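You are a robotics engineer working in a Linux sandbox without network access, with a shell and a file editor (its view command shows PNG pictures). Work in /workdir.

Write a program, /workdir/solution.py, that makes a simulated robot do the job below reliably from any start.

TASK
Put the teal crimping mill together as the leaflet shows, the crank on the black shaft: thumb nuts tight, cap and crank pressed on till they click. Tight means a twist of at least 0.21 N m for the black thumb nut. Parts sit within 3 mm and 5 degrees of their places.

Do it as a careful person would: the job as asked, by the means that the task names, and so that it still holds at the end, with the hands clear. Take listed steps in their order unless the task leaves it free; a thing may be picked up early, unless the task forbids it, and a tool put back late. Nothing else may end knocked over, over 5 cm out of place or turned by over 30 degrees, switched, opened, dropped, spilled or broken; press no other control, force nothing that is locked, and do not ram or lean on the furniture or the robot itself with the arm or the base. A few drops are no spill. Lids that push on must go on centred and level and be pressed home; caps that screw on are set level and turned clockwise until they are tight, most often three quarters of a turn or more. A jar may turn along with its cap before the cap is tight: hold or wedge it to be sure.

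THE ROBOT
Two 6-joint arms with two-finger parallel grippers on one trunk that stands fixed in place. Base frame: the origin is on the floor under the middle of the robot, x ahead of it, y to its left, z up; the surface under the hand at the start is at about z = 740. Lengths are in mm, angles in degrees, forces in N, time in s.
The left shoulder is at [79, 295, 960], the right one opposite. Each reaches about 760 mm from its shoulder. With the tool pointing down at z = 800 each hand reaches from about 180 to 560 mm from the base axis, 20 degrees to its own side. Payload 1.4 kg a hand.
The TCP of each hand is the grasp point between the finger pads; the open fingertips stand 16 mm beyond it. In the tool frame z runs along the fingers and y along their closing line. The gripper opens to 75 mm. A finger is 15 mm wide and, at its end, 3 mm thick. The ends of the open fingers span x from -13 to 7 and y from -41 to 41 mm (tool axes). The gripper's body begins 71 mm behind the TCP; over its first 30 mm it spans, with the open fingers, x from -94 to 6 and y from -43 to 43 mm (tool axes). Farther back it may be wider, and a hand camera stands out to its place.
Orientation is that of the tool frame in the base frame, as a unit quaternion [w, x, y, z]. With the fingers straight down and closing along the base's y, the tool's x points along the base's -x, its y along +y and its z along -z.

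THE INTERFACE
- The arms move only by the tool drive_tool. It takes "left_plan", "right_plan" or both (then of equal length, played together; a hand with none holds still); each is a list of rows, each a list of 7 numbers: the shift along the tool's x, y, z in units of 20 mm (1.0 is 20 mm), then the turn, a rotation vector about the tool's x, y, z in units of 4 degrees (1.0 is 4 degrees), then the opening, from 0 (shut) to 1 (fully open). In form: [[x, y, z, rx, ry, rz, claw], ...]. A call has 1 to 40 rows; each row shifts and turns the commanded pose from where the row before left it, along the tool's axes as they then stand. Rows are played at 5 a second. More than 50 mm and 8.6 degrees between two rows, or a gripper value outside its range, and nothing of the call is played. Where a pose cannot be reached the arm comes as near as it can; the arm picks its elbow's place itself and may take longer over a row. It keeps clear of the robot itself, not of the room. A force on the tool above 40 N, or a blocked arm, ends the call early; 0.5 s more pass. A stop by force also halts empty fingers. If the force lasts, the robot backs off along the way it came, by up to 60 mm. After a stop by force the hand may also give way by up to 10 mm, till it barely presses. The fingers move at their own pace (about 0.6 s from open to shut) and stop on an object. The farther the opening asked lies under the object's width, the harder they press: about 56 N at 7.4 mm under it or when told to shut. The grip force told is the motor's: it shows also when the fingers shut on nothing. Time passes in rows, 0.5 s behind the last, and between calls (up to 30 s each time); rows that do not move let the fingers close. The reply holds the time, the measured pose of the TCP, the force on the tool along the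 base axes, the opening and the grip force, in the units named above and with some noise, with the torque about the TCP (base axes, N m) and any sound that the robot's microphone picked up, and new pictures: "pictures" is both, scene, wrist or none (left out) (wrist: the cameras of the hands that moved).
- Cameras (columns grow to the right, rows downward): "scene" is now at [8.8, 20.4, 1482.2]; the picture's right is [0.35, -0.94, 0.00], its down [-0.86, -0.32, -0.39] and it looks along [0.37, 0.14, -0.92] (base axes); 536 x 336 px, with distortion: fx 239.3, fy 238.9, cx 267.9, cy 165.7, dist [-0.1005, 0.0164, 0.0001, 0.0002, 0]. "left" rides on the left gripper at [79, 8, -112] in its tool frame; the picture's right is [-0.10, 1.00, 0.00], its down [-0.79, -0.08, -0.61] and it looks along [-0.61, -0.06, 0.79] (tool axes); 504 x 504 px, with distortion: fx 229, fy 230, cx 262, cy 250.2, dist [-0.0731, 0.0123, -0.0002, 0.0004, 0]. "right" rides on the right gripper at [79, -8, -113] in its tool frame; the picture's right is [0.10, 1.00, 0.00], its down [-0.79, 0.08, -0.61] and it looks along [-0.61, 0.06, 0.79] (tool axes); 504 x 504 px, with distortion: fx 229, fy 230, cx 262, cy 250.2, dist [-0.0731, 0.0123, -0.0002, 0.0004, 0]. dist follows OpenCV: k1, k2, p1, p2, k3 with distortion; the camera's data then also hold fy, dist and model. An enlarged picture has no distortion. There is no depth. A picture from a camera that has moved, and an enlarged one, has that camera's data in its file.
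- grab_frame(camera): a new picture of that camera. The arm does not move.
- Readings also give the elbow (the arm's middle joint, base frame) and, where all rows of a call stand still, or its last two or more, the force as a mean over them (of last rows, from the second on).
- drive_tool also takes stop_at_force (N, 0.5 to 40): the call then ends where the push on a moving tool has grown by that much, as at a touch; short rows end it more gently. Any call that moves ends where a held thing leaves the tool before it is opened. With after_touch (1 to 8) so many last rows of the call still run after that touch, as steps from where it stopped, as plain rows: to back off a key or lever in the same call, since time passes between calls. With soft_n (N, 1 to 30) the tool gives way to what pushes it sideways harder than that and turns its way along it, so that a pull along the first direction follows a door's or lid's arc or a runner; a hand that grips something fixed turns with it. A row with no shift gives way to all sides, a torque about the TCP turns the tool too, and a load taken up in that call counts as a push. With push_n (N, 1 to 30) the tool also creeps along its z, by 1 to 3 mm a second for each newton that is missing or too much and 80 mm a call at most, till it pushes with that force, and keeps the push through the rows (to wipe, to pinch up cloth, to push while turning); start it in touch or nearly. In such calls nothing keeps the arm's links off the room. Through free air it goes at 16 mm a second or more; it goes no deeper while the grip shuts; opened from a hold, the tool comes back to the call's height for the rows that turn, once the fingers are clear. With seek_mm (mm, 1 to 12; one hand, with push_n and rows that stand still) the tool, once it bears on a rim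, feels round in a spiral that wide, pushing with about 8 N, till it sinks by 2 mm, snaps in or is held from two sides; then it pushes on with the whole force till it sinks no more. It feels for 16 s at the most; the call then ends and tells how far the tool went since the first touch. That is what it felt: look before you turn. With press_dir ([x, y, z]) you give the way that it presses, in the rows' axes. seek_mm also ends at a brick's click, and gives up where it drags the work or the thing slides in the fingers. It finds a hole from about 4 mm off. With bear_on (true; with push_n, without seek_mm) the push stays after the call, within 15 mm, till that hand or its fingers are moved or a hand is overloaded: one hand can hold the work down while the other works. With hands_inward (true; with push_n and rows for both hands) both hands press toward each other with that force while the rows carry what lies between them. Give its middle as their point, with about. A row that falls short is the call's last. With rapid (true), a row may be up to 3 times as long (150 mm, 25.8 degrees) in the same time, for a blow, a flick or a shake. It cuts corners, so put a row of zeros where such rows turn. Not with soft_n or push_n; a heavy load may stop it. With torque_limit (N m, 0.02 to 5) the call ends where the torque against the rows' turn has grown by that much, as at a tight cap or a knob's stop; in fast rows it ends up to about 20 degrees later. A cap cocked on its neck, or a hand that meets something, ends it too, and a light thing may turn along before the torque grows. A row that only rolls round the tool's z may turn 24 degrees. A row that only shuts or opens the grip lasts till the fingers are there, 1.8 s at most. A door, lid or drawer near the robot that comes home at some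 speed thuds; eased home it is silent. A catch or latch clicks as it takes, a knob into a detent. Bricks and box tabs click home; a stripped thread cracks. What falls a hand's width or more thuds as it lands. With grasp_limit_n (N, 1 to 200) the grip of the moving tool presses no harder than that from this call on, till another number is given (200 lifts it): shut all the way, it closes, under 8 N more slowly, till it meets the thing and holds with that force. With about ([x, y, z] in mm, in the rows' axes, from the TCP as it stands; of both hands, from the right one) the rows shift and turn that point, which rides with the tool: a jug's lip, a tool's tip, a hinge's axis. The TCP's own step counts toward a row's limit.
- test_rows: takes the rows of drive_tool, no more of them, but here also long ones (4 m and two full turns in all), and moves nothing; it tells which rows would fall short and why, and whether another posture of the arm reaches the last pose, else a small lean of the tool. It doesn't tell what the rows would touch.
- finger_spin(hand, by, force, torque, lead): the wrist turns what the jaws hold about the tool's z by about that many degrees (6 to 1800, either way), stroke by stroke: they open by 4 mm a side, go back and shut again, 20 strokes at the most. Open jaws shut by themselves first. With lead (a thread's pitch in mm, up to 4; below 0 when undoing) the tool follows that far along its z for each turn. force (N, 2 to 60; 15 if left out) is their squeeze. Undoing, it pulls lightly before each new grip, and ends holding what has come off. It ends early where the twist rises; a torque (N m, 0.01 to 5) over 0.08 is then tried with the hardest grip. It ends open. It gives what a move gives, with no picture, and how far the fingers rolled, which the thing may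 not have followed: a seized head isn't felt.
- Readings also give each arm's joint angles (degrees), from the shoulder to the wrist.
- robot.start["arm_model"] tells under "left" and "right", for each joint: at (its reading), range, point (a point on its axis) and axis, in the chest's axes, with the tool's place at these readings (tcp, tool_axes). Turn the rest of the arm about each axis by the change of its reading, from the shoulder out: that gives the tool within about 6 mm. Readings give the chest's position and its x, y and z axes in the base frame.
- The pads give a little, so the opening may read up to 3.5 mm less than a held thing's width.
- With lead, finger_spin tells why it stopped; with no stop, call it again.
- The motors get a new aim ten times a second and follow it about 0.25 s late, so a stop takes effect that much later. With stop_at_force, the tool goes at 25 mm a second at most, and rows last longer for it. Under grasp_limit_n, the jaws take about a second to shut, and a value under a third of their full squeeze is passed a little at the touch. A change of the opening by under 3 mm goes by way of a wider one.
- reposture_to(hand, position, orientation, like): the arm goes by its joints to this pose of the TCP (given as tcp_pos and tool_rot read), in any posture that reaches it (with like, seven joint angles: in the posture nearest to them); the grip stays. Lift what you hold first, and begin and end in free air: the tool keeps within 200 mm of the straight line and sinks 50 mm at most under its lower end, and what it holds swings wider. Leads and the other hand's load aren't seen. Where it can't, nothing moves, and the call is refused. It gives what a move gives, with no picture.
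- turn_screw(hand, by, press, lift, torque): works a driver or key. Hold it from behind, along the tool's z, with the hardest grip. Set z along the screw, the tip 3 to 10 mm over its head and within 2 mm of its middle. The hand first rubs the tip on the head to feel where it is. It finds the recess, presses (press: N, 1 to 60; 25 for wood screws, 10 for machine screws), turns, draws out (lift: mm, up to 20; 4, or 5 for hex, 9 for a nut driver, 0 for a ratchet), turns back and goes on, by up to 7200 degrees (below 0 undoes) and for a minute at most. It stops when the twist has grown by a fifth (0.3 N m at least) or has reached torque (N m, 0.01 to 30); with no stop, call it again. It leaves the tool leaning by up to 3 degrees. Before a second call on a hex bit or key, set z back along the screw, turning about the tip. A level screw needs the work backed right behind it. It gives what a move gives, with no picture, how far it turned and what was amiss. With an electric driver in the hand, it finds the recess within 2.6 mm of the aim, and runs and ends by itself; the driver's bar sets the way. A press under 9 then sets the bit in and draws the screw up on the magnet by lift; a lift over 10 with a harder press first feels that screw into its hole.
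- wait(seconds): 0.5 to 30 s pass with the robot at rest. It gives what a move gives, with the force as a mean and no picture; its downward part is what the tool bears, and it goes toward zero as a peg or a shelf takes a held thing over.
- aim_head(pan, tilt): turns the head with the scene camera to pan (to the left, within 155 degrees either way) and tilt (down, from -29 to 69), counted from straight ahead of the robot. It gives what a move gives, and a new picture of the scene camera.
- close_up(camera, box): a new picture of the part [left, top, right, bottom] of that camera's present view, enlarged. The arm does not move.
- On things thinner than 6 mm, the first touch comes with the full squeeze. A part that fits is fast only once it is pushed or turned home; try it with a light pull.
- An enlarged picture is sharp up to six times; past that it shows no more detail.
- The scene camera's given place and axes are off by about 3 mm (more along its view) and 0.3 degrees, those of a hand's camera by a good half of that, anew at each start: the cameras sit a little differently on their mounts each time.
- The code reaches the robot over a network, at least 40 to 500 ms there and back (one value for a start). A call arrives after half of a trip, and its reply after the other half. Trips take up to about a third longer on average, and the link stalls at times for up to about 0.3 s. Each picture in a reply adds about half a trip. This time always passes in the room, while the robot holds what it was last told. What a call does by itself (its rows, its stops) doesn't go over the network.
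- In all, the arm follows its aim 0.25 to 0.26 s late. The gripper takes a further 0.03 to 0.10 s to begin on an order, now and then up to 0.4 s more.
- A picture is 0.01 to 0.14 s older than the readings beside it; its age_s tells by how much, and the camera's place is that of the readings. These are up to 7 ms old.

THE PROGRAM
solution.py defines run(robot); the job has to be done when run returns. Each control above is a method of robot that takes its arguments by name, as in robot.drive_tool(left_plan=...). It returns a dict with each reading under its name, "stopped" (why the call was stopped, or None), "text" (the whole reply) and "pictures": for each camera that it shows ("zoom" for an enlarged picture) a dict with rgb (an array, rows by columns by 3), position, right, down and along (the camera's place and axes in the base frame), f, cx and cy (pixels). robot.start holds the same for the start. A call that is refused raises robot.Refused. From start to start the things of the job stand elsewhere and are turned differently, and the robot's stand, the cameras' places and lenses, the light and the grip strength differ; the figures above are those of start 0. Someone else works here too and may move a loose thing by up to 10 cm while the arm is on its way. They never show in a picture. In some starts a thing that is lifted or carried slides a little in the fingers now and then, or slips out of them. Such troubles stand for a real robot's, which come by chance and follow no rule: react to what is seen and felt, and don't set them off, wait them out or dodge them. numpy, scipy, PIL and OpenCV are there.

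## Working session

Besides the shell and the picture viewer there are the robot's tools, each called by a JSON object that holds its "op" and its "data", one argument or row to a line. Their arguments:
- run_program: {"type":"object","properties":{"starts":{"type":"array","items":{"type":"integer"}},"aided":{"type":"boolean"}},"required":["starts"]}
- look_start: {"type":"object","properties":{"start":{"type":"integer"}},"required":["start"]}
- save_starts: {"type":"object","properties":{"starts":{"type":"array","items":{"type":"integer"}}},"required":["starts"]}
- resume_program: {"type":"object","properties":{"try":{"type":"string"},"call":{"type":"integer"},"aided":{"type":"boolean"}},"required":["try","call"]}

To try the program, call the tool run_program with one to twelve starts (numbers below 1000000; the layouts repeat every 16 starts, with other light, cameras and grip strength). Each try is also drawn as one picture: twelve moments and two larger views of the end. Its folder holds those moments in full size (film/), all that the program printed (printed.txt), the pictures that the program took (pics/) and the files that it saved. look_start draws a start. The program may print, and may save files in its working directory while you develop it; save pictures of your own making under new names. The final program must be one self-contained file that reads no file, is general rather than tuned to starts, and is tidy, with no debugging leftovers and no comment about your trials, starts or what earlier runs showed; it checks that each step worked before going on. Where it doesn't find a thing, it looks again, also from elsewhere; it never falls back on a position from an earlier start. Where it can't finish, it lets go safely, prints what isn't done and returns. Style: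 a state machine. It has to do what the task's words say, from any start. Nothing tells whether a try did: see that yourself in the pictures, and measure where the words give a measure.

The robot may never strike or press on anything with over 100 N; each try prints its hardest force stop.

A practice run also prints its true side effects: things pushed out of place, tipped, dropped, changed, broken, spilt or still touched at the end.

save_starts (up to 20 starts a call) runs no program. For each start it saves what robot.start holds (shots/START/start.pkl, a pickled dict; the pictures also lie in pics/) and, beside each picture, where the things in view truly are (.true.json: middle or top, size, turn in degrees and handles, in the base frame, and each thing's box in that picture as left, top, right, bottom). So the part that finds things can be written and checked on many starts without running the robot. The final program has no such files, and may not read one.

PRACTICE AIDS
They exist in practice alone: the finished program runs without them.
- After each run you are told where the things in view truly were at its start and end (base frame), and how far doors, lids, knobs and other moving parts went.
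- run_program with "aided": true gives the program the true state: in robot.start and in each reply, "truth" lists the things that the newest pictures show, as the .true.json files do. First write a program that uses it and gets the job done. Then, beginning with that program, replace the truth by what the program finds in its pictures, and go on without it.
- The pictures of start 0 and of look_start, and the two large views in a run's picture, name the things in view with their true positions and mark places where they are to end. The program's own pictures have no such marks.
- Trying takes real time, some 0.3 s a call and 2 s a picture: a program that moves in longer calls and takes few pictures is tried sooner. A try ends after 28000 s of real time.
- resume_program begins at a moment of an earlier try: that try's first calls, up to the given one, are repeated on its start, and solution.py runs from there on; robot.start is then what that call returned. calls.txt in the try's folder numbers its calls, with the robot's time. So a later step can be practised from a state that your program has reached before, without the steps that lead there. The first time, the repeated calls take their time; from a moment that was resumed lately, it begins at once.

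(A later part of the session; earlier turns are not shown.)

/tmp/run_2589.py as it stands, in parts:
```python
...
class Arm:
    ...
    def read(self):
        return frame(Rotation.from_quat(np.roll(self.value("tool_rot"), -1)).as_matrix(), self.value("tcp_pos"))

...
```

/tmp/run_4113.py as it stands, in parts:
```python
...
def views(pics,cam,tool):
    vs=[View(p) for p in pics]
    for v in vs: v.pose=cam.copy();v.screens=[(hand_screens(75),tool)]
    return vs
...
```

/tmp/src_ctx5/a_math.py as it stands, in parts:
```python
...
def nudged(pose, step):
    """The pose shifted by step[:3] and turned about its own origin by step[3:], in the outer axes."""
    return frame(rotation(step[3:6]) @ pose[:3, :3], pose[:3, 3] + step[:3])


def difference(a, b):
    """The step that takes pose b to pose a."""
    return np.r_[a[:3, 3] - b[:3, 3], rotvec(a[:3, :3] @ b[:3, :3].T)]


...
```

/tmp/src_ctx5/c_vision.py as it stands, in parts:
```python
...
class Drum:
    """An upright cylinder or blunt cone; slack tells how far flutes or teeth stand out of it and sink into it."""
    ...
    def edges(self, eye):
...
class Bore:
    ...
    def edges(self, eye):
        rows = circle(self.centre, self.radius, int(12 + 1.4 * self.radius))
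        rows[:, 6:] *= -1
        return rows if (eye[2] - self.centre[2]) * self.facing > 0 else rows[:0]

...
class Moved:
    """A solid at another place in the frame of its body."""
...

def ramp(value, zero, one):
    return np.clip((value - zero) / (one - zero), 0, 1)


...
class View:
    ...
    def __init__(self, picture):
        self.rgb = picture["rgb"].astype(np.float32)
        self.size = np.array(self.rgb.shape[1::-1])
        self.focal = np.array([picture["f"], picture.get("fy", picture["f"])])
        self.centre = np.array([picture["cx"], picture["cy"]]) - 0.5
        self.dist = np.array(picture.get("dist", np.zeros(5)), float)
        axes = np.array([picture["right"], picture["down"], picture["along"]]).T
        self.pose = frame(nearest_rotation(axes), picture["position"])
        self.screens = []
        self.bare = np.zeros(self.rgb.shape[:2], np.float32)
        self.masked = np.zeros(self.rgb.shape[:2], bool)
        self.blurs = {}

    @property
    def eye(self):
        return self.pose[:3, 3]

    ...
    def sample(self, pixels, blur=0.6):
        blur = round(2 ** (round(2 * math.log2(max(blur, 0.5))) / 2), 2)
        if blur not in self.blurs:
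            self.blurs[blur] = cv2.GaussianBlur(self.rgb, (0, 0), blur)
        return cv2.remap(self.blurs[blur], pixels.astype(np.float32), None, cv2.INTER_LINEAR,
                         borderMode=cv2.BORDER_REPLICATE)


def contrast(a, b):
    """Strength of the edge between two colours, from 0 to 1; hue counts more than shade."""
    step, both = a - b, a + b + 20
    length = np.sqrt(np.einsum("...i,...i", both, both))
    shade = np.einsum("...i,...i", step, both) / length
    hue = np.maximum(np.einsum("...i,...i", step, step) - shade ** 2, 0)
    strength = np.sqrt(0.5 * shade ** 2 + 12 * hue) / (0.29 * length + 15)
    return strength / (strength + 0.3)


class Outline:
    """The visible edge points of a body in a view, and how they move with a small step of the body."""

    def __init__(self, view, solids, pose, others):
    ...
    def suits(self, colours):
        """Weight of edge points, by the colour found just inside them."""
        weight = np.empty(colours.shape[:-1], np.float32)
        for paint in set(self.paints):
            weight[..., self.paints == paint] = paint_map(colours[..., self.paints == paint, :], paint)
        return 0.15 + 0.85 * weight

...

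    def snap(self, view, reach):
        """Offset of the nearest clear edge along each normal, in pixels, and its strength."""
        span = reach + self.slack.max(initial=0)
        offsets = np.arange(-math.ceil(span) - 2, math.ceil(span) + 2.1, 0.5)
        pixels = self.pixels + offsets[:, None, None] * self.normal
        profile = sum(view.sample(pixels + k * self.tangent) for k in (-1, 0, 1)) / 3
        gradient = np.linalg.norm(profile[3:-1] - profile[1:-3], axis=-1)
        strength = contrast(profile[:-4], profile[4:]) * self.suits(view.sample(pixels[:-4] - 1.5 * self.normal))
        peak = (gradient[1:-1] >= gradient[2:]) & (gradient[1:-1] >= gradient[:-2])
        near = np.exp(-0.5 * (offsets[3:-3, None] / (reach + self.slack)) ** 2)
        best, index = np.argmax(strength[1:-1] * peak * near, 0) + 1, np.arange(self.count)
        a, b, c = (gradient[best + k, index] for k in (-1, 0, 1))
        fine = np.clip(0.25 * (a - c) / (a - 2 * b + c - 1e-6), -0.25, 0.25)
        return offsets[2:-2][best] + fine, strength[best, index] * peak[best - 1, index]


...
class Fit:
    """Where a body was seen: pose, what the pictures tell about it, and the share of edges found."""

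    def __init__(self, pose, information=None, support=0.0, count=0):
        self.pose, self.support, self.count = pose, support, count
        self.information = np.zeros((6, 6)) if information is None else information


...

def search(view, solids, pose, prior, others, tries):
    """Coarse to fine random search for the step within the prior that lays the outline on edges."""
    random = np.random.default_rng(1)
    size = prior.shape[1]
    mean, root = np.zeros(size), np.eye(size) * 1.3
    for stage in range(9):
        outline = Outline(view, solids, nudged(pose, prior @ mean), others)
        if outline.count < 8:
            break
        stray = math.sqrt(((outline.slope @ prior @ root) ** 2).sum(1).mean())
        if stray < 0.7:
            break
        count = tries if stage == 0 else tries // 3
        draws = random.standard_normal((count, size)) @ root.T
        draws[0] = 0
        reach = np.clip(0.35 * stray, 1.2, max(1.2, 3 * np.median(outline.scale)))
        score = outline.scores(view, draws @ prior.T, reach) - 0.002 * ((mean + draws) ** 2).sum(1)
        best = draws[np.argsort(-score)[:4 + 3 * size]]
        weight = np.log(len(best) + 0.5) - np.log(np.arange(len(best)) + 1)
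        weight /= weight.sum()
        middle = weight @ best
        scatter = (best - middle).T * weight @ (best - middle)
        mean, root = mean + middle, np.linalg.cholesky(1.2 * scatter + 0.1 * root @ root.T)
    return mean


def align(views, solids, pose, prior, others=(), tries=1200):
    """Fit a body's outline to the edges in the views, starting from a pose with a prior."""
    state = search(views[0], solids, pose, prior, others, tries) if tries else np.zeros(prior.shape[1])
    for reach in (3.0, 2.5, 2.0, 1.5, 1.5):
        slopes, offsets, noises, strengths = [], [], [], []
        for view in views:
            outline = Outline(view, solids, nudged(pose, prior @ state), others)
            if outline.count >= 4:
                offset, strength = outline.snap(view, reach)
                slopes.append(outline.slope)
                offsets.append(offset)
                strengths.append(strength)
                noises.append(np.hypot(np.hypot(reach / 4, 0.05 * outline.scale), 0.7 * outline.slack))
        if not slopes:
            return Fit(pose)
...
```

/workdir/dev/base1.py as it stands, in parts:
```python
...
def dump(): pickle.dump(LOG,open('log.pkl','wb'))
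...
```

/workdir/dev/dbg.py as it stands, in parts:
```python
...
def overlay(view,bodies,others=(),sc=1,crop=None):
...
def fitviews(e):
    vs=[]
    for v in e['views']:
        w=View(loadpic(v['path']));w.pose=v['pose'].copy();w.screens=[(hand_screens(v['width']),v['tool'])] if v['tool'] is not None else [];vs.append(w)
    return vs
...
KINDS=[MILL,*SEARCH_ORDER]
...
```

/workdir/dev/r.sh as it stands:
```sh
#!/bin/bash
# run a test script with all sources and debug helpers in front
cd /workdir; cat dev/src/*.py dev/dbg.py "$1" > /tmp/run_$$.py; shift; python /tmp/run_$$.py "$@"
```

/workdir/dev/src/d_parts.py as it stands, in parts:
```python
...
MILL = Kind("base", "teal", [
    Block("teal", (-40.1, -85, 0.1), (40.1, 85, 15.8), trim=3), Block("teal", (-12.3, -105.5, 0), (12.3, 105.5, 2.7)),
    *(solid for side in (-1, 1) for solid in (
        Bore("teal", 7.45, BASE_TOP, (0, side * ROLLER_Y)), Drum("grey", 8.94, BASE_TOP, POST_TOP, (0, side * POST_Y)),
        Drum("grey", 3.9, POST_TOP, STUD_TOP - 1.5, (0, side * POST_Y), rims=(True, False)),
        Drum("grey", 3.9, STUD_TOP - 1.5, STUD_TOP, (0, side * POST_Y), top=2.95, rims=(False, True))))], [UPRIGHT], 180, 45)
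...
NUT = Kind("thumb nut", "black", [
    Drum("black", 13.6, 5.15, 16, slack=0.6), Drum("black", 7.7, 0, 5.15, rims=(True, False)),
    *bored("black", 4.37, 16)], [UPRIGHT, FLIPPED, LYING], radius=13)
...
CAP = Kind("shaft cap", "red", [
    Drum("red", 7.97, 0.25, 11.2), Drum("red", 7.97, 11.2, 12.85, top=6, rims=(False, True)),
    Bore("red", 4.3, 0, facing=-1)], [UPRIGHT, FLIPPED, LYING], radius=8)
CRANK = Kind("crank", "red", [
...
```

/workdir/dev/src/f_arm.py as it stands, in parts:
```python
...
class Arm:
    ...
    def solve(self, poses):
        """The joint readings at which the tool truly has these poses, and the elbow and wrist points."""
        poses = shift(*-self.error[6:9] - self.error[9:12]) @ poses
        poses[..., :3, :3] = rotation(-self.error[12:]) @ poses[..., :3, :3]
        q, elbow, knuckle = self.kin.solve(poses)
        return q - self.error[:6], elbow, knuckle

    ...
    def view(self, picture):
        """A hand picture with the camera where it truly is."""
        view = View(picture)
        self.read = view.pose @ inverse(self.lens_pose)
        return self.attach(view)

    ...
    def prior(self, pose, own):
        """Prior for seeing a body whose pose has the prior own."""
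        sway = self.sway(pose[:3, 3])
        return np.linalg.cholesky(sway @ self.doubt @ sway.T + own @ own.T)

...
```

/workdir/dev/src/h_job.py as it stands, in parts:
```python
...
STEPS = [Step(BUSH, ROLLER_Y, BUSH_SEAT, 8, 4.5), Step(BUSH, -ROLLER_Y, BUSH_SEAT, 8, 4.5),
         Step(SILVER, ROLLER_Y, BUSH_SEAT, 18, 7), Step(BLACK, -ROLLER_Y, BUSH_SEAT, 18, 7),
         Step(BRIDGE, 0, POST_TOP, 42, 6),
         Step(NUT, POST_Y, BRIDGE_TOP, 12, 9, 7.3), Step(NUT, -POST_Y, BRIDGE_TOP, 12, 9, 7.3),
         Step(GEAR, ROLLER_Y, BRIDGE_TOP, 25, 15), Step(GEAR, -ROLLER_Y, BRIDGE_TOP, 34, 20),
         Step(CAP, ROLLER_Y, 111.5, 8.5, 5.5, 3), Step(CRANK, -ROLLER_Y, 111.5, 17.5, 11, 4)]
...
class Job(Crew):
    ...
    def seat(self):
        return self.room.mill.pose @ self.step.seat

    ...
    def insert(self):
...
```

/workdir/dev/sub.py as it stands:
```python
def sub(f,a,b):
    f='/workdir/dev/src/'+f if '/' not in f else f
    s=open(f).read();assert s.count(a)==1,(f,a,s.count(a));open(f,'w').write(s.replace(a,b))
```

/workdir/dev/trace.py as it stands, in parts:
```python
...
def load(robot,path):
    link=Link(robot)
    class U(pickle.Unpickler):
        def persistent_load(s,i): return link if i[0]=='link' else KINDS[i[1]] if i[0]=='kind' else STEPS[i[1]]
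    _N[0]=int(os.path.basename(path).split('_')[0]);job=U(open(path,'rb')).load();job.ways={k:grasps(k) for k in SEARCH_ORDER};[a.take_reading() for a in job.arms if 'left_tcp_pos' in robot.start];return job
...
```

```bash
cd /workdir; cat > /tmp/v2.py <<'E'
KN={k.name:k for k in KINDS}
ims=[]
for run,pick in (('029_start18',lambda e:e['support']<0.5),('029_start22',lambda e:e['support']<0.5)):
    F=pickle.load(open(f'/tmp/fits_{run}.pkl','rb'))
    for e in F:
        if pick(e):
            print(run,e['id'],e['who'],e['kind'],round(e['support'],2),len(e['views']),difference(e['fit'],e['pose']))
E
dev/r.sh /tmp/v2.py; ls runs/029_start18/ov | sed -n 1,5p
```

```text
029_start18 051_1 sight_part brass bush 0.37 1 [0.99 6.66 3.85 0.43 0.07 0.03]
029_start18 149_1 sight_mill mill 0.43 2 [ 1.88  2.69  3.11 -0.41  0.13  0.32]
029_start18 149_2 sight_mill mill 0.43 2 [ 1.87  2.68  3.11 -0.4   0.14  0.33]
029_start18 153_1 sight_mill mill 0.4 2 [ 0.11  0.75  0.18 -0.   -0.01  0.13]
029_start18 153_2 sight_mill mill 0.4 2 [ 0.11  0.75  0.17  0.   -0.01  0.14]
029_start18 173_1 sight_mill mill 0.37 2 [ 1.27  2.92  1.87 -0.03 -0.15 -0.42]
029_start18 173_2 sight_mill mill 0.37 2 [ 1.21  2.98  1.87  0.01 -0.16 -0.53]
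029_start18 287_1 sight_grip gear 0.33 1 [ 6.44  0.18  4.44  0.01 -0.   -0.  ]
029_start18 287_2 sight_grip gear 0.41 1 [ 11.67   0.06   2.99   0.4  -12.6    0.05]
029_start18 292_2 sight_grip gear 0.35 2 [-0.48 -4.95  2.88  0.01  0.   -0.  ]
029_start18 292_3 sight_grip gear 0.41 2 [ -0.39 -11.02   0.23   7.4   -0.54   0.34]
029_start18 295_2 sight_grip gear 0.32 2 [ 0.23  0.77  4.97  0.01 -0.   -0.  ]
029_start18 295_3 sight_grip gear 0.4 2 [ 0.22  3.89  7.19  2.51  0.1  -0.38]
029_start18 343_2 sight_grip gear 0.49 1 [ 12.88   0.4    2.65   0.38 -18.33  -0.26]
029_start18 378_1 sight_grip shaft cap 0.36 1 [ 0.7   0.43  0.79  0.03 -0.04  0.  ]
029_start18 378_2 sight_grip shaft cap 0.35 1 [  2.95   2.63  -3.2    7.96 -10.19   0.44]
029_start18 381_2 sight_grip shaft cap 0.38 2 [ 0.13 -0.62 -0.38  0.04 -0.   -0.  ]
029_start18 381_3 sight_grip shaft cap 0.32 2 [-0.45  1.15 -0.29  5.75  2.19  0.59]
029_start18 385_2 sight_grip shaft cap 0.33 2 [-0.01 -0.39 -0.08 -0.    0.01  0.  ]
029_start18 385_3 sight_grip shaft cap 0.32 2 [-0.1   1.23 -0.33  6.88  1.17  0.02]
029_start18 402_1 sight_grip shaft cap 0.35 1 [ 1.69  1.99  0.75  0.02 -0.03  0.  ]
029_start18 402_2 sight_grip shaft cap 0.4 1 [ 1.8   2.03  0.68  0.39 -0.5  -0.05]
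029_start18 409_2 sight_grip shaft cap 0.45 2 [ 0.25 -0.62 -0.32  0.02  0.03 -0.  ]
029_start18 409_3 sight_grip shaft cap 0.4 2 [ 0.69 -1.35 -1.13  2.11  0.46 -0.05]
029_start18 416_2 sight_grip shaft cap 0.23 2 [ 0.54  1.9  -1.69  0.   -0.04 -0.01]
029_start18 416_3 sight_grip shaft cap 0.33 2 [-1.45  5.22 -1.78  9.28  3.45 -0.16]
029_start18 438_2 sight_grip shaft cap 0.37 2 [-0.02 -0.09  0.1   0.   -0.    0.  ]
029_start18 438_3 sight_grip shaft cap 0.4 2 [ 0.03 -0.03 -0.08 -0.02 -0.13  0.07]
029_start18 442_2 sight_grip shaft cap 0.38 2 [ 0.09  0.06 -0.29 -0.01  0.01 -0.  ]
029_start18 442_3 sight_grip shaft cap 0.35 2 [-0.14 -0.4   0.4  -1.08  0.47 -0.12]
029_start18 447_2 sight_grip shaft cap 0.38 2 [-0.15 -0.08  0.39 -0.01 -0.01  0.  ]
029_start18 447_3 sight_grip shaft cap 0.4 2 [-0.3  -0.63  1.16 -1.38 -0.02  0.55]
029_start18 463_2 sight_mounted shaft cap 0.45 2 [-0.24 -0.45 -4.52  1.31 -0.39 -0.  ]
029_start22 377_1 sight_grip brass bush 0.36 1 [-0.68  1.4   2.12 -0.07  0.14 -0.  ]
029_start22 377_2 sight_grip brass bush 0.39 1 [-3.07  7.32 -0.32 -1.35 -0.24 -0.11]
029_start22 381_2 sight_grip brass bush 0.41 2 [ 4.33 -4.44 -2.1   0.06 -0.05 -0.  ]
029_start22 381_3 sight_grip brass bush 0.43 2 [ 9.1  -9.83 -5.56  6.11  4.95  0.08]
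029_start22 384_1 sight_mill mill 0.34 2 [-0.14  1.25  0.78 -0.11  0.    0.02]
029_start22 384_2 sight_mill mill 0.34 2 [-0.23  1.27  0.86 -0.12  0.04  0.07]
029_start22 425_1 sight_grip brass bush 0.04 1 [ 1.13  4.66 -6.26  0.01  0.    0.  ]
010_1_fit_fingers.jpg
011_1_sight_mill.jpg
013_1_sight_mill.jpg
015_1_sight_part.jpg
017_1_sight_part.jpg
```

```bash
cd /workdir; cat > /tmp/v3.py <<'E'
KN={k.name:k for k in KINDS}
ims=[]
for run,ids in (('029_start18',['051_1','153_1','173_1','287_1','343_2','378_1','416_2','463_2']),('029_start22',['377_1','381_2','384_1','425_1'])):
    F={e['id']:e for e in pickle.load(open(f'/tmp/fits_{run}.pkl','rb'))}
    for i in ids:
        e=F[i];v=fitviews(e)[0]
        solids=KN[e['kind']].solids if e['kind'] in KN else MILL.solids
        im=overlay(v,[(solids,e['fit'])]);cv2.putText(im,i,(5,20),0,.7,(0,255,255),2)
        ims.append(cv2.resize(im,(440,440),interpolation=cv2.INTER_AREA))
cv2.imwrite('/tmp/m.png',np.vstack([np.hstack(ims[i:i+4]) for i in (0,4,8)]))
E
dev/r.sh /tmp/v3.py
```

```text
(no output)
```

View /tmp/m.png

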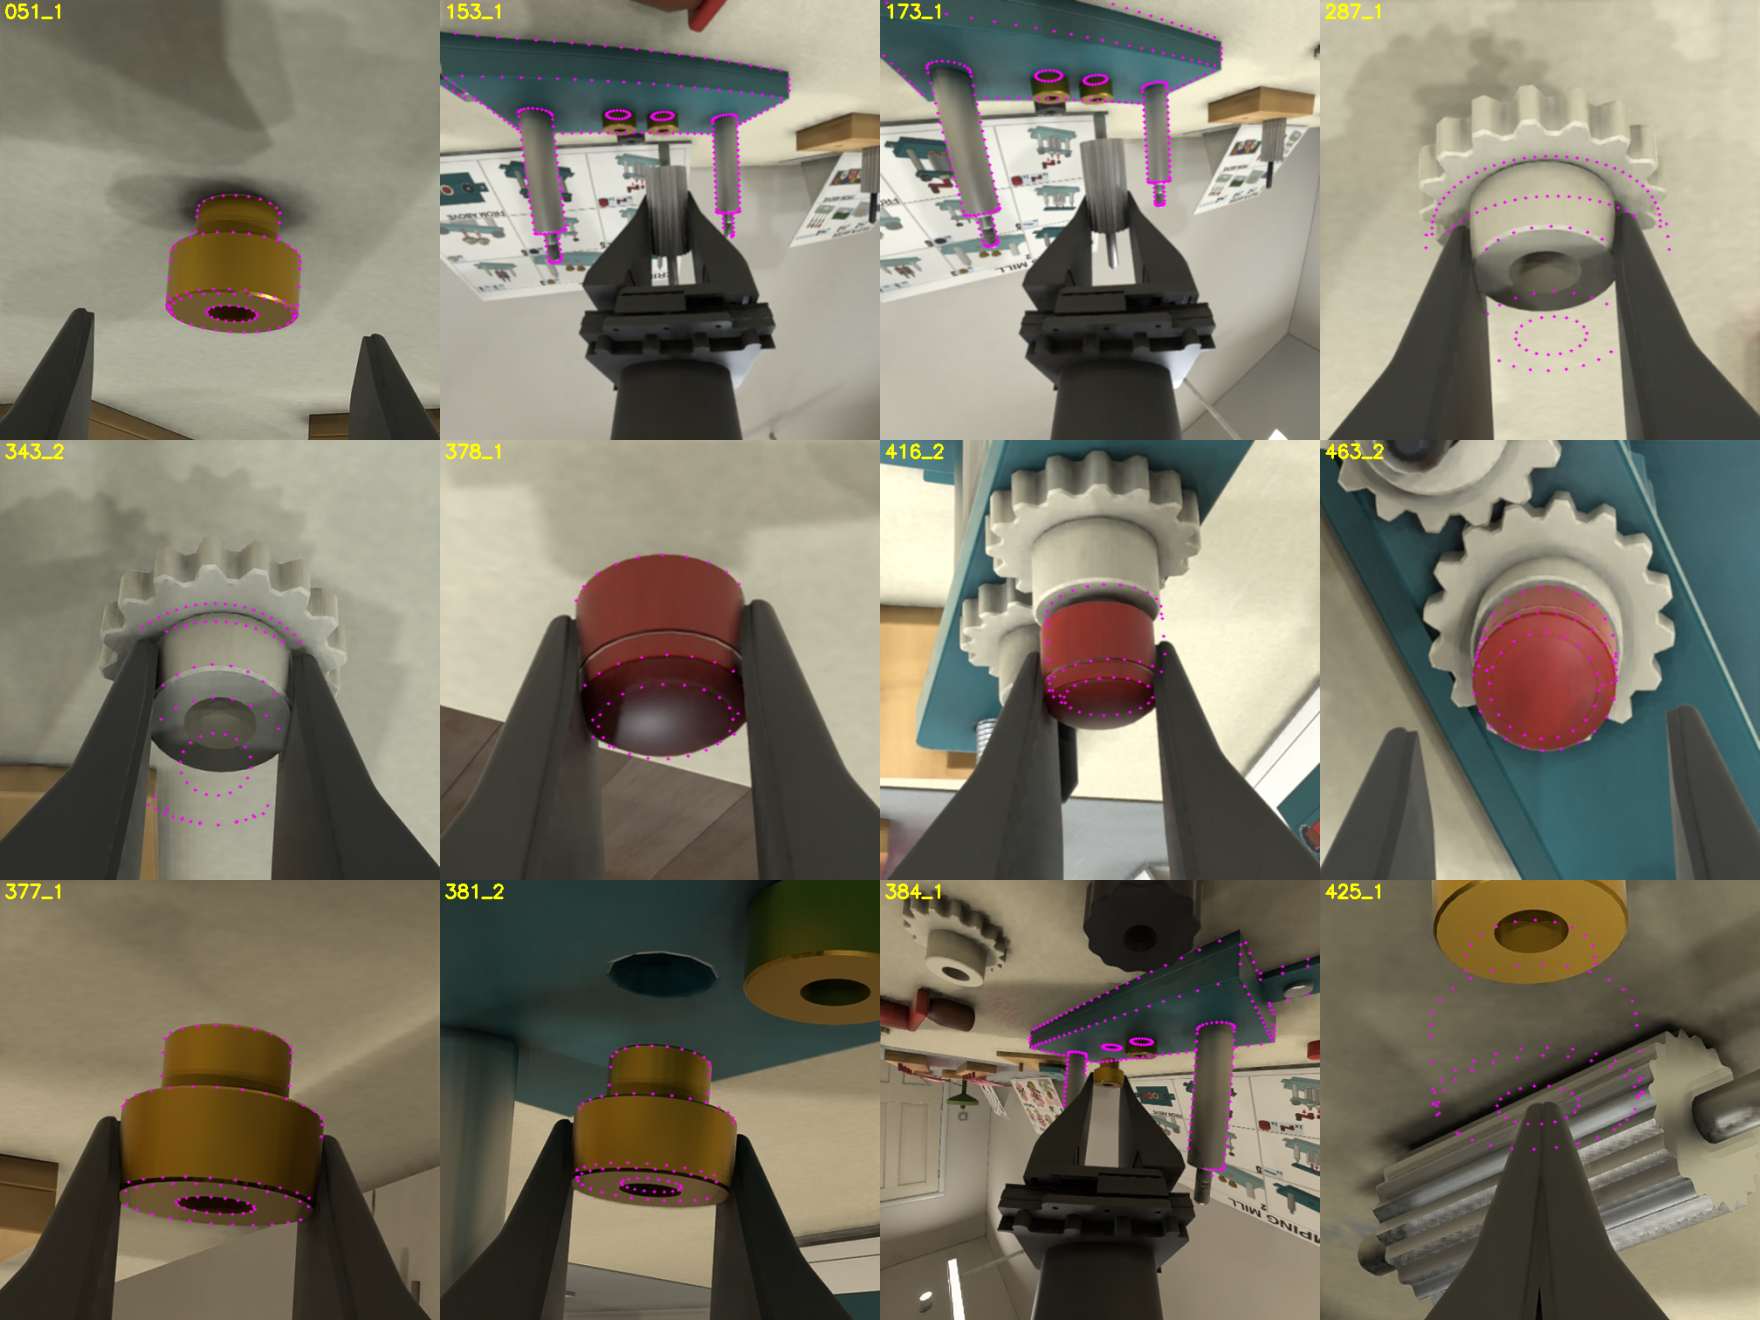

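```bash
cd /workdir; cp -r dev/src /tmp/src_ctx5; cat > /tmp/e1.py <<'E'
import sys; sys.path.insert(0,'/workdir/dev')
from sub import sub
s=open('/workdir/dev/src/c_vision.py').read()
sub('c_vision.py','''        self.blurs = {}
''','''        self.blurs, self.fields = {}, {}
''')
sub('c_vision.py','''        return cv2.remap(self.blurs[blur], pixels.astype(np.float32), None, cv2.INTER_LINEAR,
                         borderMode=cv2.BORDER_REPLICATE)
''','''        return cv2.remap(self.blurs[blur], pixels.astype(np.float32), None, cv2.INTER_LINEAR,
                         borderMode=cv2.BORDER_REPLICATE)

    def ridges(self, pixels, blur):
        """Edges at the pixels, faint and strong ones alike, as the cosine and sine of twice their direction."""
        if not self.fields:
            light = np.log(cv2.GaussianBlur(self.rgb, (0, 0), 0.9) + 25)
            light = 2 * light - 1.2 * light.mean(-1, keepdims=True)
            x, y = (cv2.Sobel(light, cv2.CV_32F, *order, scale=0.125) for order in ((1, 0), (0, 1)))
            energy = cv2.dilate((x * x + y * y).sum(-1), np.ones((3, 3))) + FAINT ** 2
            self.fields[0] = np.dstack([(x * x - y * y).sum(-1), 2 * (x * y).sum(-1)]) / energy[..., None]
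        level = max(1, round(2 * math.log2(max(blur, 0.5)) + 2))
        if level not in self.fields:
            blur = 2 ** (level / 2 - 1)
            self.fields[level] = cv2.GaussianBlur(self.fields[0], (0, 0), blur) * math.hypot(1, blur / 1.2)
        return cv2.remap(self.fields[level], pixels.astype(np.float32), None, cv2.INTER_LINEAR)
''')
sub('c_vision.py','''def ramp(value''','''FAINT = 0.02


def ramp(value''')
sub('c_vision.py','''    def snap(self, view, reach):''','''    def agreement(self, view, steps, blur):
        """For each of the steps, how well edges in the picture run along the outline, from -1 to 1."""
        pixels = self.pixels + (steps @ self.motion.reshape(-1, 6).T).reshape(len(steps), -1, 2)
        x, y = self.normal.T
        weight = 1 / (1 + (self.slack / (2 + 2 * blur)) ** 2)
        ways = np.float32(np.c_[x * x - y * y, 2 * x * y] * (weight / weight.sum())[:, None])
        return view.ridges(pixels, blur).reshape(len(steps), -1) @ ways.ravel()

    def snap(self, view, reach):''')
sub('c_vision.py','''        strength = contrast(profile[:-4], profile[4:]) * self.suits(view.sample(pixels[:-4] - 1.5 * self.normal))
''','''        suits = self.suits(view.sample(pixels[:-4] - 1.5 * self.normal))
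        strength = contrast(profile[:-4], profile[4:]) * (0.5 + 0.5 * suits)
''')
s=open('/workdir/dev/src/c_vision.py').read()
i=s.index('def search(')
s=s[:i]+'''def search(view, solids, pose, prior, others, tries):
    """Steps within the prior, well apart from each other, that lay the outline roughly on edges."""
    outline, random, size = Outline(view, solids, pose, others), np.random.default_rng(1), prior.shape[1]
    if outline.count < 8:
        return []
    _, strays, axes = np.linalg.svd(outline.slope @ prior / math.sqrt(outline.count), full_matrices=False)
    blur = 1.0
    while np.maximum(2.5 * strays / blur, 1).prod() > tries:
        blur *= 1.2
    states = 1.4 * random.standard_normal((tries, size)) * np.minimum(strays / blur, 1) @ axes
    while True:
        scores = outline.agreement(view, states @ prior.T, blur) - PRIOR_WEIGHT * (states ** 2).sum(1)
        states, peaks = states[np.argsort(-scores)], []
        for _ in range(10 if blur > 1.5 else 3):
            peaks += list(states[:1])
            states = states[np.linalg.norm((states - peaks[-1]) @ axes.T * strays, axis=1) > 1.5 + blur]
        if blur <= 1.5:
            return peaks
        jumps = random.standard_normal((tries // 20, 1, size)) / np.hypot(strays / blur * 1.5, 2) @ axes
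        states, blur = np.vstack([peaks, *(peaks + jumps)]), blur / 1.5


def refine(views, solids, pose, prior, others, state):
    """Draw the outline onto the nearest edges, starting from a step within the prior."""
    for reach in (3.0, 2.5, 2.0, 1.5, 1.5):
        outlines = [(view, Outline(view, solids, nudged(pose, prior @ state), others)) for view in views]
        outlines = [(view, outline) for view, outline in outlines if outline.count >= 4]
        if not outlines:
            return Fit(pose)
        offset, strength = np.concatenate([outline.snap(view, reach) for view, outline in outlines], 1)
        slope, scale, slack = (np.concatenate([getattr(outline, key) for _, outline in outlines])
                               for key in ("slope", "scale", "slack"))
        noise = np.hypot(np.hypot(reach / 4, 0.05 * scale), 0.7 * slack)
        step, design = np.zeros(len(state)), slope @ prior
        for _ in range(4):
            miss = (offset - design @ step) / noise
            weight = 0.25 * ramp(strength, 0.05, 0.3) / noise ** 2 / (1 + miss ** 2 / 2)
            step = np.linalg.solve(design.T * weight @ design + np.eye(len(state)),
                                   design.T @ (weight * offset) - state)
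        state = state + step
    support = sum(outline.count * outline.agreement(view, (prior @ step)[None], 1.4)[0] for view, outline in outlines)
    return Fit(nudged(pose, prior @ state), slope.T * weight @ slope, support / len(slope), len(slope), state @ state)


def align(views, solids, pose, prior, others=(), tries=1200):
    """Fit a body's outline to the edges in the views, starting from a pose with a prior."""
    states = [np.zeros(prior.shape[1]), *search(views[0], solids, pose, prior, others, tries)]
    return max((refine(views, solids, pose, prior, others, state) for state in states), key=lambda fit: fit.merit)

'''
s=s.replace('''    """Where a body was seen: pose, what the pictures tell about it, and the share of edges found."""

    def __init__(self, pose, information=None, support=0.0, count=0):
        self.pose, self.support, self.count = pose, support, count
''','''    """Where a body was seen: pose, what the pictures tell about it, and how well its edges were found."""

    def __init__(self, pose, information=None, support=0.0, count=0, surprise=0.0):
        self.pose, self.support, self.count = pose, support, count
        self.merit = support - PRIOR_WEIGHT * surprise
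''').replace('FAINT = 0.02','FAINT, PRIOR_WEIGHT = 0.02, 0.004')
open('/workdir/dev/src/c_vision.py','w').write(s)
sub('d_parts.py','''    Drum("red", 7.97, 0.25, 11.2), Drum("red", 7.97, 11.2, 12.85, top=6, rims=(False, True)),
''','''    Drum("red", 7.97, 0.25, 11.2), Drum("red", 7.97, 11.2, 12.85, top=6, rims=(False, False)),
''')
E
python /tmp/e1.py
cat > dev/t_fits.py <<'E'
KN={k.name:k for k in KINDS}
out={};T=time.time();n=0
for run in sys.argv[2:]:
    F=pickle.load(open(f'/tmp/fits_{run}.pkl','rb'))
    steps_=STEPS if run[:3]=='028' else [STEPS[4],STEPS[5]] if run.endswith('17') else [s for s in STEPS if s.kind is not NUT]
    for k,e in enumerate(F):
        if e['who'] in('fit_fingers','best_fit'): continue
        if e['support']>0.55 and k%3: continue
        solids=KN[e['kind']].solids if e['kind'] in KN else MILL.solids+[Moved(s,st.seat[:3,3]) for st in steps_[:e['done']] for s in st.kind.solids]
        f=align(fitviews(e),solids,e['pose'],e['prior'],[],1500);n+=1
        out[run,e['id']]=dict(e,new=f.pose,sup=f.support,merit=f.merit,solids=None)
pickle.dump(out,open(sys.argv[1],'wb'));print(n,(time.time()-T)/n)
E
(dev/r.sh dev/t_fits.py /tmp/o1.pkl 028_start0 029_start18 029_start17 & sleep 1; dev/r.sh dev/t_fits.py /tmp/o2.pkl 028_start1 029_start20 029_start22; wait)
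cat > /tmp/v4.py <<'E'
import collections
O={**pickle.load(open('/tmp/o1.pkl','rb')),**pickle.load(open('/tmp/o2.pkl','rb'))}
g=collections.defaultdict(list)
for k,e in O.items():
    d=difference(e['new'],e['fit']);g[e['who'],e['kind']].append((e['sup'],np.linalg.norm(d[:3])))
    if np.linalg.norm(d[:3])>1.2: print(k,e['who'],e['kind'],round(e['support'],2),round(e['sup'],2),d,difference(e['new'],e['pose']))
for k,v in g.items(): v=np.array(v);print(k,len(v),np.percentile(v[:,0],[0,10,50,100]),np.percentile(v[:,1],[50,90]))
E
dev/r.sh /tmp/v4.py
```

```text
104 0.3744449500854199
180 0.461196415954166
('028_start0', '101_3') sight_grip brass bush 0.75 0.64 [-0.66  1.25 -0.81  0.57  0.29 -0.02] [-0.14  0.1   0.01  0.22  0.17 -0.02]
('028_start0', '128_3') sight_grip silver shafted roller 0.79 0.3 [ 2.61 -0.23 -0.33 -0.07 -0.33  0.03] [ 0.7   0.08 -0.06  0.05 -0.38 -0.01]
('028_start0', '148_3') sight_grip black shafted roller 0.92 0.45 [-0.31  0.23  1.43  0.02 -0.69 -0.02] [ 0.09 -0.23 -0.05 -0.16 -0.02  0.02]
('028_start0', '408_1') sight_grip gear 0.92 0.42 [-0.48  1.24  1.23  0.17  0.09 -0.  ] [-0.26 -0.53  0.41  0.08  0.04 -0.  ]
('028_start0', '411_2') sight_grip gear 0.84 0.36 [-0.71 -0.68  0.91 -0.11  0.12 -0.  ] [-0.82 -0.78  1.06 -0.07  0.09 -0.  ]
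('028_start0', '415_2') sight_grip gear 0.85 0.35 [-0.75 -0.73  0.95 -0.12  0.12  0.  ] [-0.61 -0.64  0.75 -0.09  0.09  0.  ]
('028_start0', '422_2') sight_grip gear 0.86 0.33 [-0.81 -0.74  1.09 -0.04  0.1   0.  ] [-0.8  -0.74  1.11 -0.    0.07  0.  ]
('028_start0', '426_2') sight_grip gear 0.66 0.33 [ 1.37  1.48  2.46 -0.01  0.06 -0.  ] [-1.   -0.88  1.36 -0.01  0.06  0.  ]
('029_start18', '051_1') sight_part brass bush 0.37 0.7 [-0.63 -1.21  0.55  0.27 -0.18  0.01] [ 0.36  5.44  4.4   0.7  -0.11  0.04]
('029_start18', '173_1') sight_mill mill 0.37 0.63 [ 0.63 -0.31  1.83 -0.19  0.42  0.97] [ 1.9   2.61  3.71 -0.22  0.26  0.55]
('029_start18', '173_2') sight_mill mill 0.37 0.63 [ 0.68 -0.38  1.84 -0.23  0.43  1.1 ] [ 1.9   2.6   3.71 -0.21  0.27  0.57]
('029_start18', '184_2') sight_part silver shafted roller 0.64 0.31 [-3.03  0.1   0.08  0.3   0.01 -0.59] [-3.07  0.24 -0.9   0.34  0.01  0.18]
('029_start18', '241_3') sight_grip black shafted roller 0.87 0.5 [-4.6   4.03  2.4   1.87  1.97 -0.15] [-4.58  3.92  2.43  1.86  1.99 -0.13]
('029_start18', '287_1') sight_grip gear 0.33 0.46 [-6.4  -0.14 -4.99  0.02  0.03 -0.  ] [ 0.04  0.04 -0.55  0.03  0.03 -0.  ]
('029_start18', '287_2') sight_grip gear 0.41 0.47 [-11.69   0.04  -3.51  -0.13  12.71  -0.08] [-0.01  0.1  -0.53  0.26  0.11 -0.05]
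('029_start18', '292_2') sight_grip gear 0.35 0.17 [ 0.43  3.44 -3.62  0.01  0.03  0.  ] [-0.05 -1.51 -0.74  0.02  0.03  0.  ]
('029_start18', '292_3') sight_grip gear 0.41 0.41 [ 0.99 23.91 -2.66 12.58  0.07  1.13] [ 0.59 12.89 -2.44 19.98 -0.43  1.41]
('029_start18', '295_2') sight_grip gear 0.32 0.13 [-1.06 -1.95 -6.45 -0.01  0.01 -0.02] [-0.84 -1.18 -1.48 -0.01  0.01 -0.02]
('029_start18', '295_3') sight_grip gear 0.4 0.48 [  0.74  18.89 -12.12   9.77  -0.92  -0.2 ] [ 0.96 22.78 -4.93 12.28 -0.79 -0.55]
('029_start18', '343_1') sight_grip gear 0.6 0.46 [-4.74 -0.19 -0.32  0.02 -0.03 -0.  ] [ 1.6   0.05  0.92  0.03 -0.02 -0.  ]
('029_start18', '343_2') sight_grip gear 0.49 0.46 [-11.35  -0.29  -1.67  -0.1   18.33   0.27] [ 1.53  0.12  0.98  0.27  0.   -0.03]
('029_start18', '378_2') sight_grip shaft cap 0.35 0.73 [-2.61 -2.42  3.57 -7.74  9.68 -0.35] [ 0.34  0.21  0.37  0.23 -0.5   0.1 ]
('029_start18', '381_2') sight_grip shaft cap 0.38 0.3 [ 0.58 -2.95  2.08 -0.06 -0.    0.  ] [ 0.72 -3.56  1.7  -0.02 -0.01  0.  ]
('029_start18', '381_3') sight_grip shaft cap 0.32 0.56 [  1.35  -4.54   4.13 -17.75  -5.07  -1.28] [  0.9   -3.4    3.84 -12.    -2.86  -0.78]
('029_start18', '385_2') sight_grip shaft cap 0.33 0.26 [-1.14  0.56  0.69  0.02  0.01 -0.  ] [-1.15  0.17  0.61  0.02  0.01  0.  ]
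('029_start18', '385_3') sight_grip shaft cap 0.32 0.54 [  0.83  -3.55   4.76 -18.79  -3.7   -0.43] [  0.72  -2.32   4.43 -11.91  -2.56  -0.38]
('029_start18', '416_2') sight_grip shaft cap 0.23 0.69 [-0.62 -1.89  1.66  0.04  0.1   0.  ] [-0.08  0.01 -0.02  0.04  0.06 -0.  ]
('029_start18', '416_3') sight_grip shaft cap 0.33 0.7 [ 1.33 -5.18  1.69 -8.79 -2.98  0.08] [-0.11  0.04 -0.09  0.49  0.46 -0.1 ]
('029_start18', '447_3') sight_grip shaft cap 0.4 0.69 [ 0.35  0.78 -1.49  1.53 -0.06 -0.59] [ 0.05  0.14 -0.33  0.15 -0.08 -0.04]
('029_start20', '051_1') sight_grip brass bush 0.07 0.05 [ 2.79  3.49  5.34 -0.03 -0.01 -0.  ] [-0.7  -0.26 -0.48 -0.02 -0.01 -0.  ]
('029_start20', '051_2') sight_grip brass bush 0.13 0.12 [ 4.81  4.63  2.27  1.65 -1.61 -0.24] [-2.01 -4.56 -7.05  4.89 -6.14  0.68]
('029_start20', '063_6') sight_part brass bush 0.2 0.3 [-1.47  3.79 -5.71  0.3   0.6  -3.65] [-1.84  4.17 -5.22  0.33  0.22 -0.04]
('029_start20', '063_7') sight_part brass bush 0.24 0.33 [ 2.68  0.71 -9.95 -0.12  0.44 -2.4 ] [-0.86  3.24 -6.45 -0.11  0.27  0.39]
('029_start20', '063_8') sight_part brass bush 0.2 0.39 [-1.3   0.1   0.95  0.25 -0.08  0.  ] [-1.16  0.27  3.75  0.15 -0.19  0.07]
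('029_start20', '092_6') sight_part brass bush 0.29 0.33 [ 1.46 -1.33 -0.58  0.47 -0.37  2.15] [ 4.54 -9.49 -4.47  0.08 -0.24 10.08]
('029_start20', '092_7') sight_part brass bush 0.32 0.33 [ 2.82 -2.79 -1.06 -0.2   0.09  6.47] [ 4.53 -9.64 -4.46 -0.26  0.19  2.86]
('029_start20', '092_8') sight_part brass bush 0.31 0.34 [-2.29  2.23 -3.79 -0.41  0.24  0.05] [  9.26 -14.53  -6.9   -0.18   0.01   0.15]
('029_start22', '377_2') sight_grip brass bush 0.39 0.69 [ 2.22 -5.72  2.39  1.78  0.91 -0.01] [-0.85  1.6   2.07  0.43  0.67 -0.12]
('029_start22', '381_2') sight_grip brass bush 0.41 0.64 [-3.72  3.91  1.93 -0.11 -0.08  0.  ] [ 0.61 -0.53 -0.17 -0.05 -0.13 -0.  ]
('029_start22', '381_3') sight_grip brass bush 0.43 0.65 [-8.35  9.19  5.38 -6.65 -5.68 -0.15] [ 0.75 -0.64 -0.17 -0.54 -0.73 -0.06]
('029_start22', '425_1') sight_grip brass bush 0.04 0.08 [-1.31 -6.33  8.27 -0.03  0.   -0.  ] [-0.18 -1.68  2.01 -0.03  0.01 -0.  ]
('sight_part', 'brass bush') 16 [0.3  0.33 0.69 0.82] [0.28 5.99]
('sight_grip', 'brass bush') 110 [0.05 0.49 0.64 0.86] [0.09 0.63]
('sight_mill', 'mill') 57 [0.16 0.41 0.56 0.65] [0.13 0.44]
('sight_grip', 'silver shafted roller') 7 [0.29 0.3  0.43 0.51] [0.12 1.21]
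('sight_grip', 'black shafted roller') 10 [0.35 0.39 0.45 0.52] [0.38 1.99]
('sight_grip', 'bridge bar') 10 [0.38 0.43 0.66 0.75] [0.13 0.29]
('sight_grip', 'thumb nut') 4 [0.38 0.39 0.42 0.43] [0.03 0.07]
('sight_part', 'thumb nut') 2 [0.46 0.46 0.47 0.49] [0.11 0.15]
('sight_grip', 'gear') 16 [0.13 0.23 0.36 0.48] [ 3.97 17.33]
('sight_part', 'gear') 2 [0.41 0.42 0.43 0.44] [0.11 0.15]
('sight_mounted', 'brass bush') 1 [0.55 0.55 0.55 0.55] [0.03 0.03]
('sight_part', 'silver shafted roller') 5 [0.31 0.31 0.35 0.41] [0.23 2.01]
('sight_part', 'black shafted roller') 1 [0.47 0.47 0.47 0.47] [0.22 0.22]
('sight_part', 'bridge bar') 2 [0.71 0.71 0.74 0.78] [0.04 0.06]
('sight_mounted', 'gear') 1 [0.36 0.36 0.36 0.36] [0.01 0.01]
('sight_grip', 'shaft cap') 21 [0.26 0.54 0.66 0.81] [1.   5.61]
('sight_mounted', 'shaft cap') 9 [0.67 0.7  0.74 0.8 ] [0.15 0.42]
('sight_mounted', 'thumb nut') 10 [0.46 0.47 0.49 0.55] [0.02 0.04]
```

```bash
cd /workdir; cat > dev/t_show.py <<'E'
KN={k.name:k for k in KINDS}
O={**pickle.load(open('/tmp/o1.pkl','rb')),**pickle.load(open('/tmp/o2.pkl','rb'))}
ims=[]
print([(k,round(e['sup'],2)) for k,e in O.items() if e['kind']=='mill' and e['sup']<.42])
for a in sys.argv[1:]:
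    r,i=a.split(':');k=[k for k in O if k[0].endswith(r) and k[1]==i][0];e=O[k];v=fitviews(e)[0]
    solids=KN[e['kind']].solids if e['kind'] in KN else MILL.solids
    im=overlay(v,[(solids,e['fit']),(solids,e['new'])],sc=2,crop=560);cv2.putText(im,a,(5,20),0,.7,(0,255,255),2);ims.append(im)
ims+=[ims[0]*0]*(-len(ims)%3)
cv2.imwrite('/tmp/m.png',np.vstack([np.hstack(ims[i:i+3]) for i in range(0,len(ims),3)]))
E
dev/r.sh dev/t_show.py t0:128_3 t0:148_3 t0:408_1 t0:422_2 18:184_2 18:241_3
```

```text
[(('029_start18', '258_1'), np.float32(0.16)), (('029_start18', '262_1'), np.float32(0.19)), (('029_start18', '273_1'), np.float32(0.26)), (('029_start18', '278_1'), np.float32(0.22)), (('029_start18', '608_1'), np.float32(0.4)), (('029_start18', '646_1'), np.float32(0.39))]
```

View /tmp/m.png

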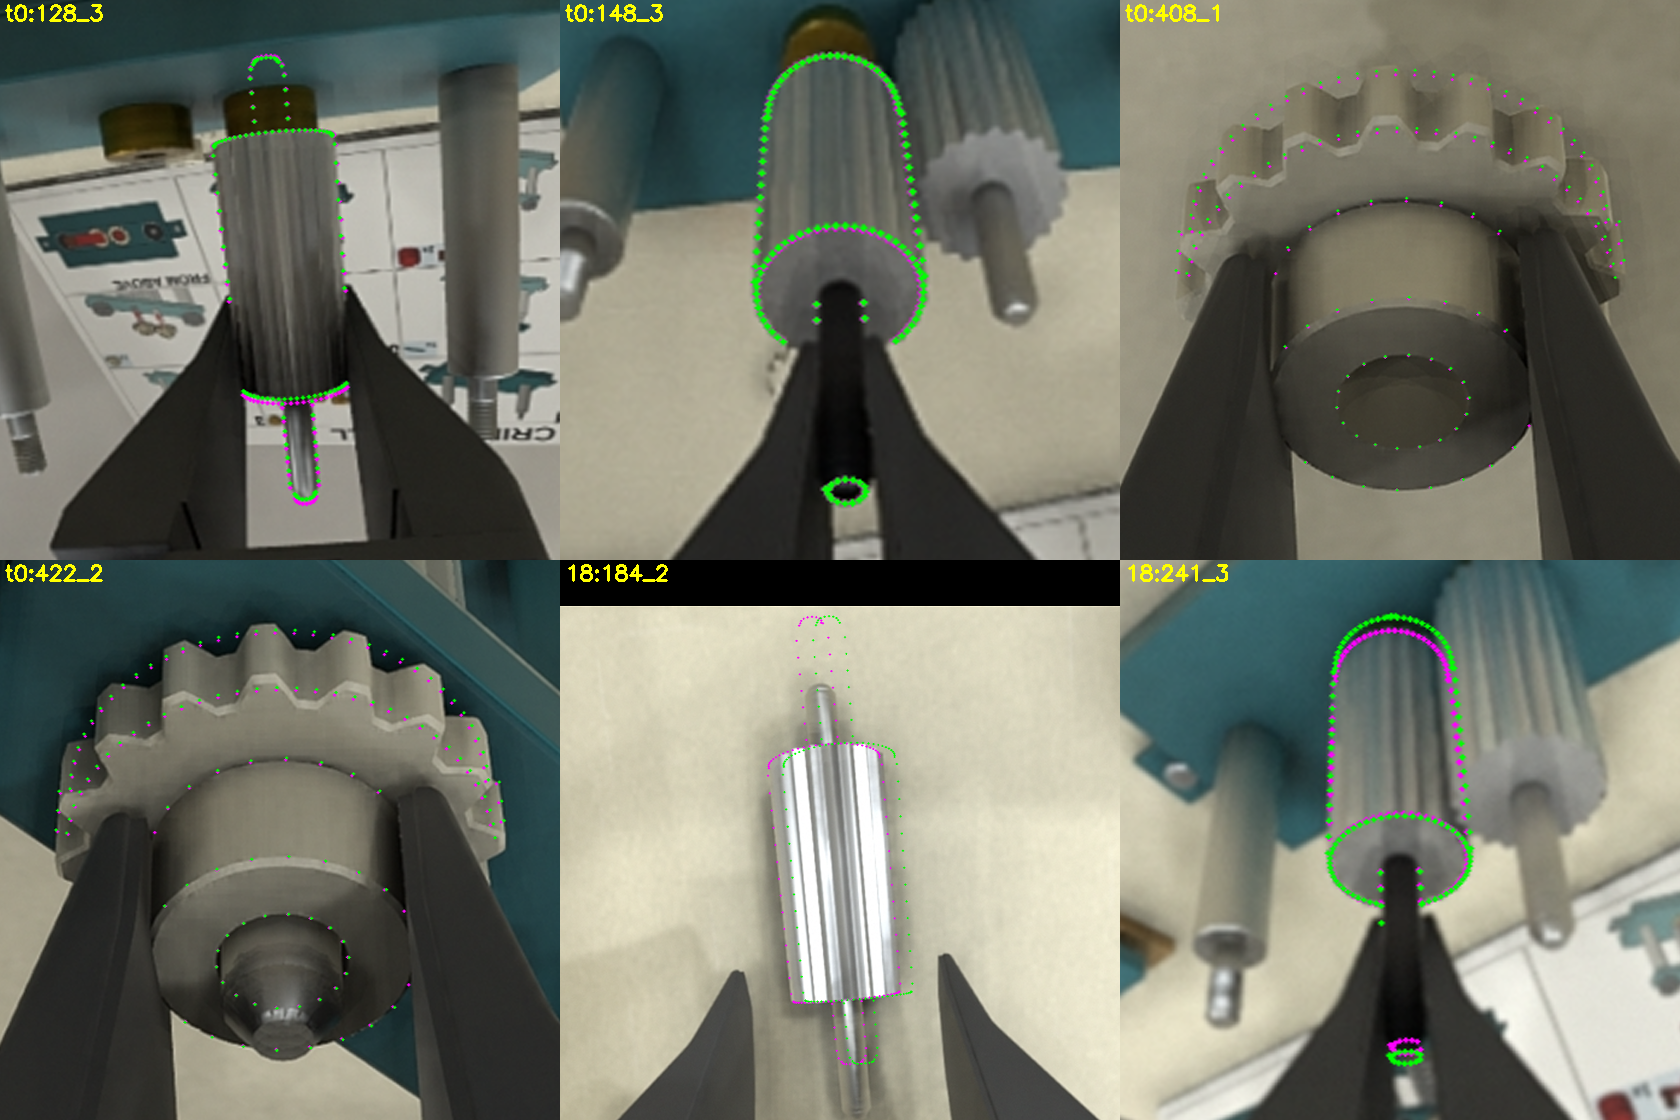

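```bash
cd /workdir; cat > /tmp/e2.py <<'E'
import sys; sys.path.insert(0,'/workdir/dev')
from sub import sub
sub('c_vision.py','(self.slack / (2 + 2 * blur))','(self.slack / (0.3 + blur))')
sub('c_vision.py','''    states = [np.zeros(prior.shape[1]), *search(views[0], solids, pose, prior, others, tries)]
    return max((refine(views, solids, pose, prior, others, state) for state in states), key=lambda fit: fit.merit)
''','''    states = [np.zeros(prior.shape[1]), *search(views[0], solids, pose, prior, others, tries)]
    fits = [refine(views, solids, pose, prior, others, state) for state in states]
    return max(fits, key=lambda fit: fit.merit + 0.03 * (fit is fits[0]))
''')
E
python /tmp/e2.py; dev/r.sh dev/t_show.py 18:258_1 18:273_1 18:278_1 18:173_1 18:381_3 18:295_3
```

```text
[(('029_start18', '258_1'), np.float32(0.16)), (('029_start18', '262_1'), np.float32(0.19)), (('029_start18', '273_1'), np.float32(0.26)), (('029_start18', '278_1'), np.float32(0.22)), (('029_start18', '608_1'), np.float32(0.4)), (('029_start18', '646_1'), np.float32(0.39))]
```

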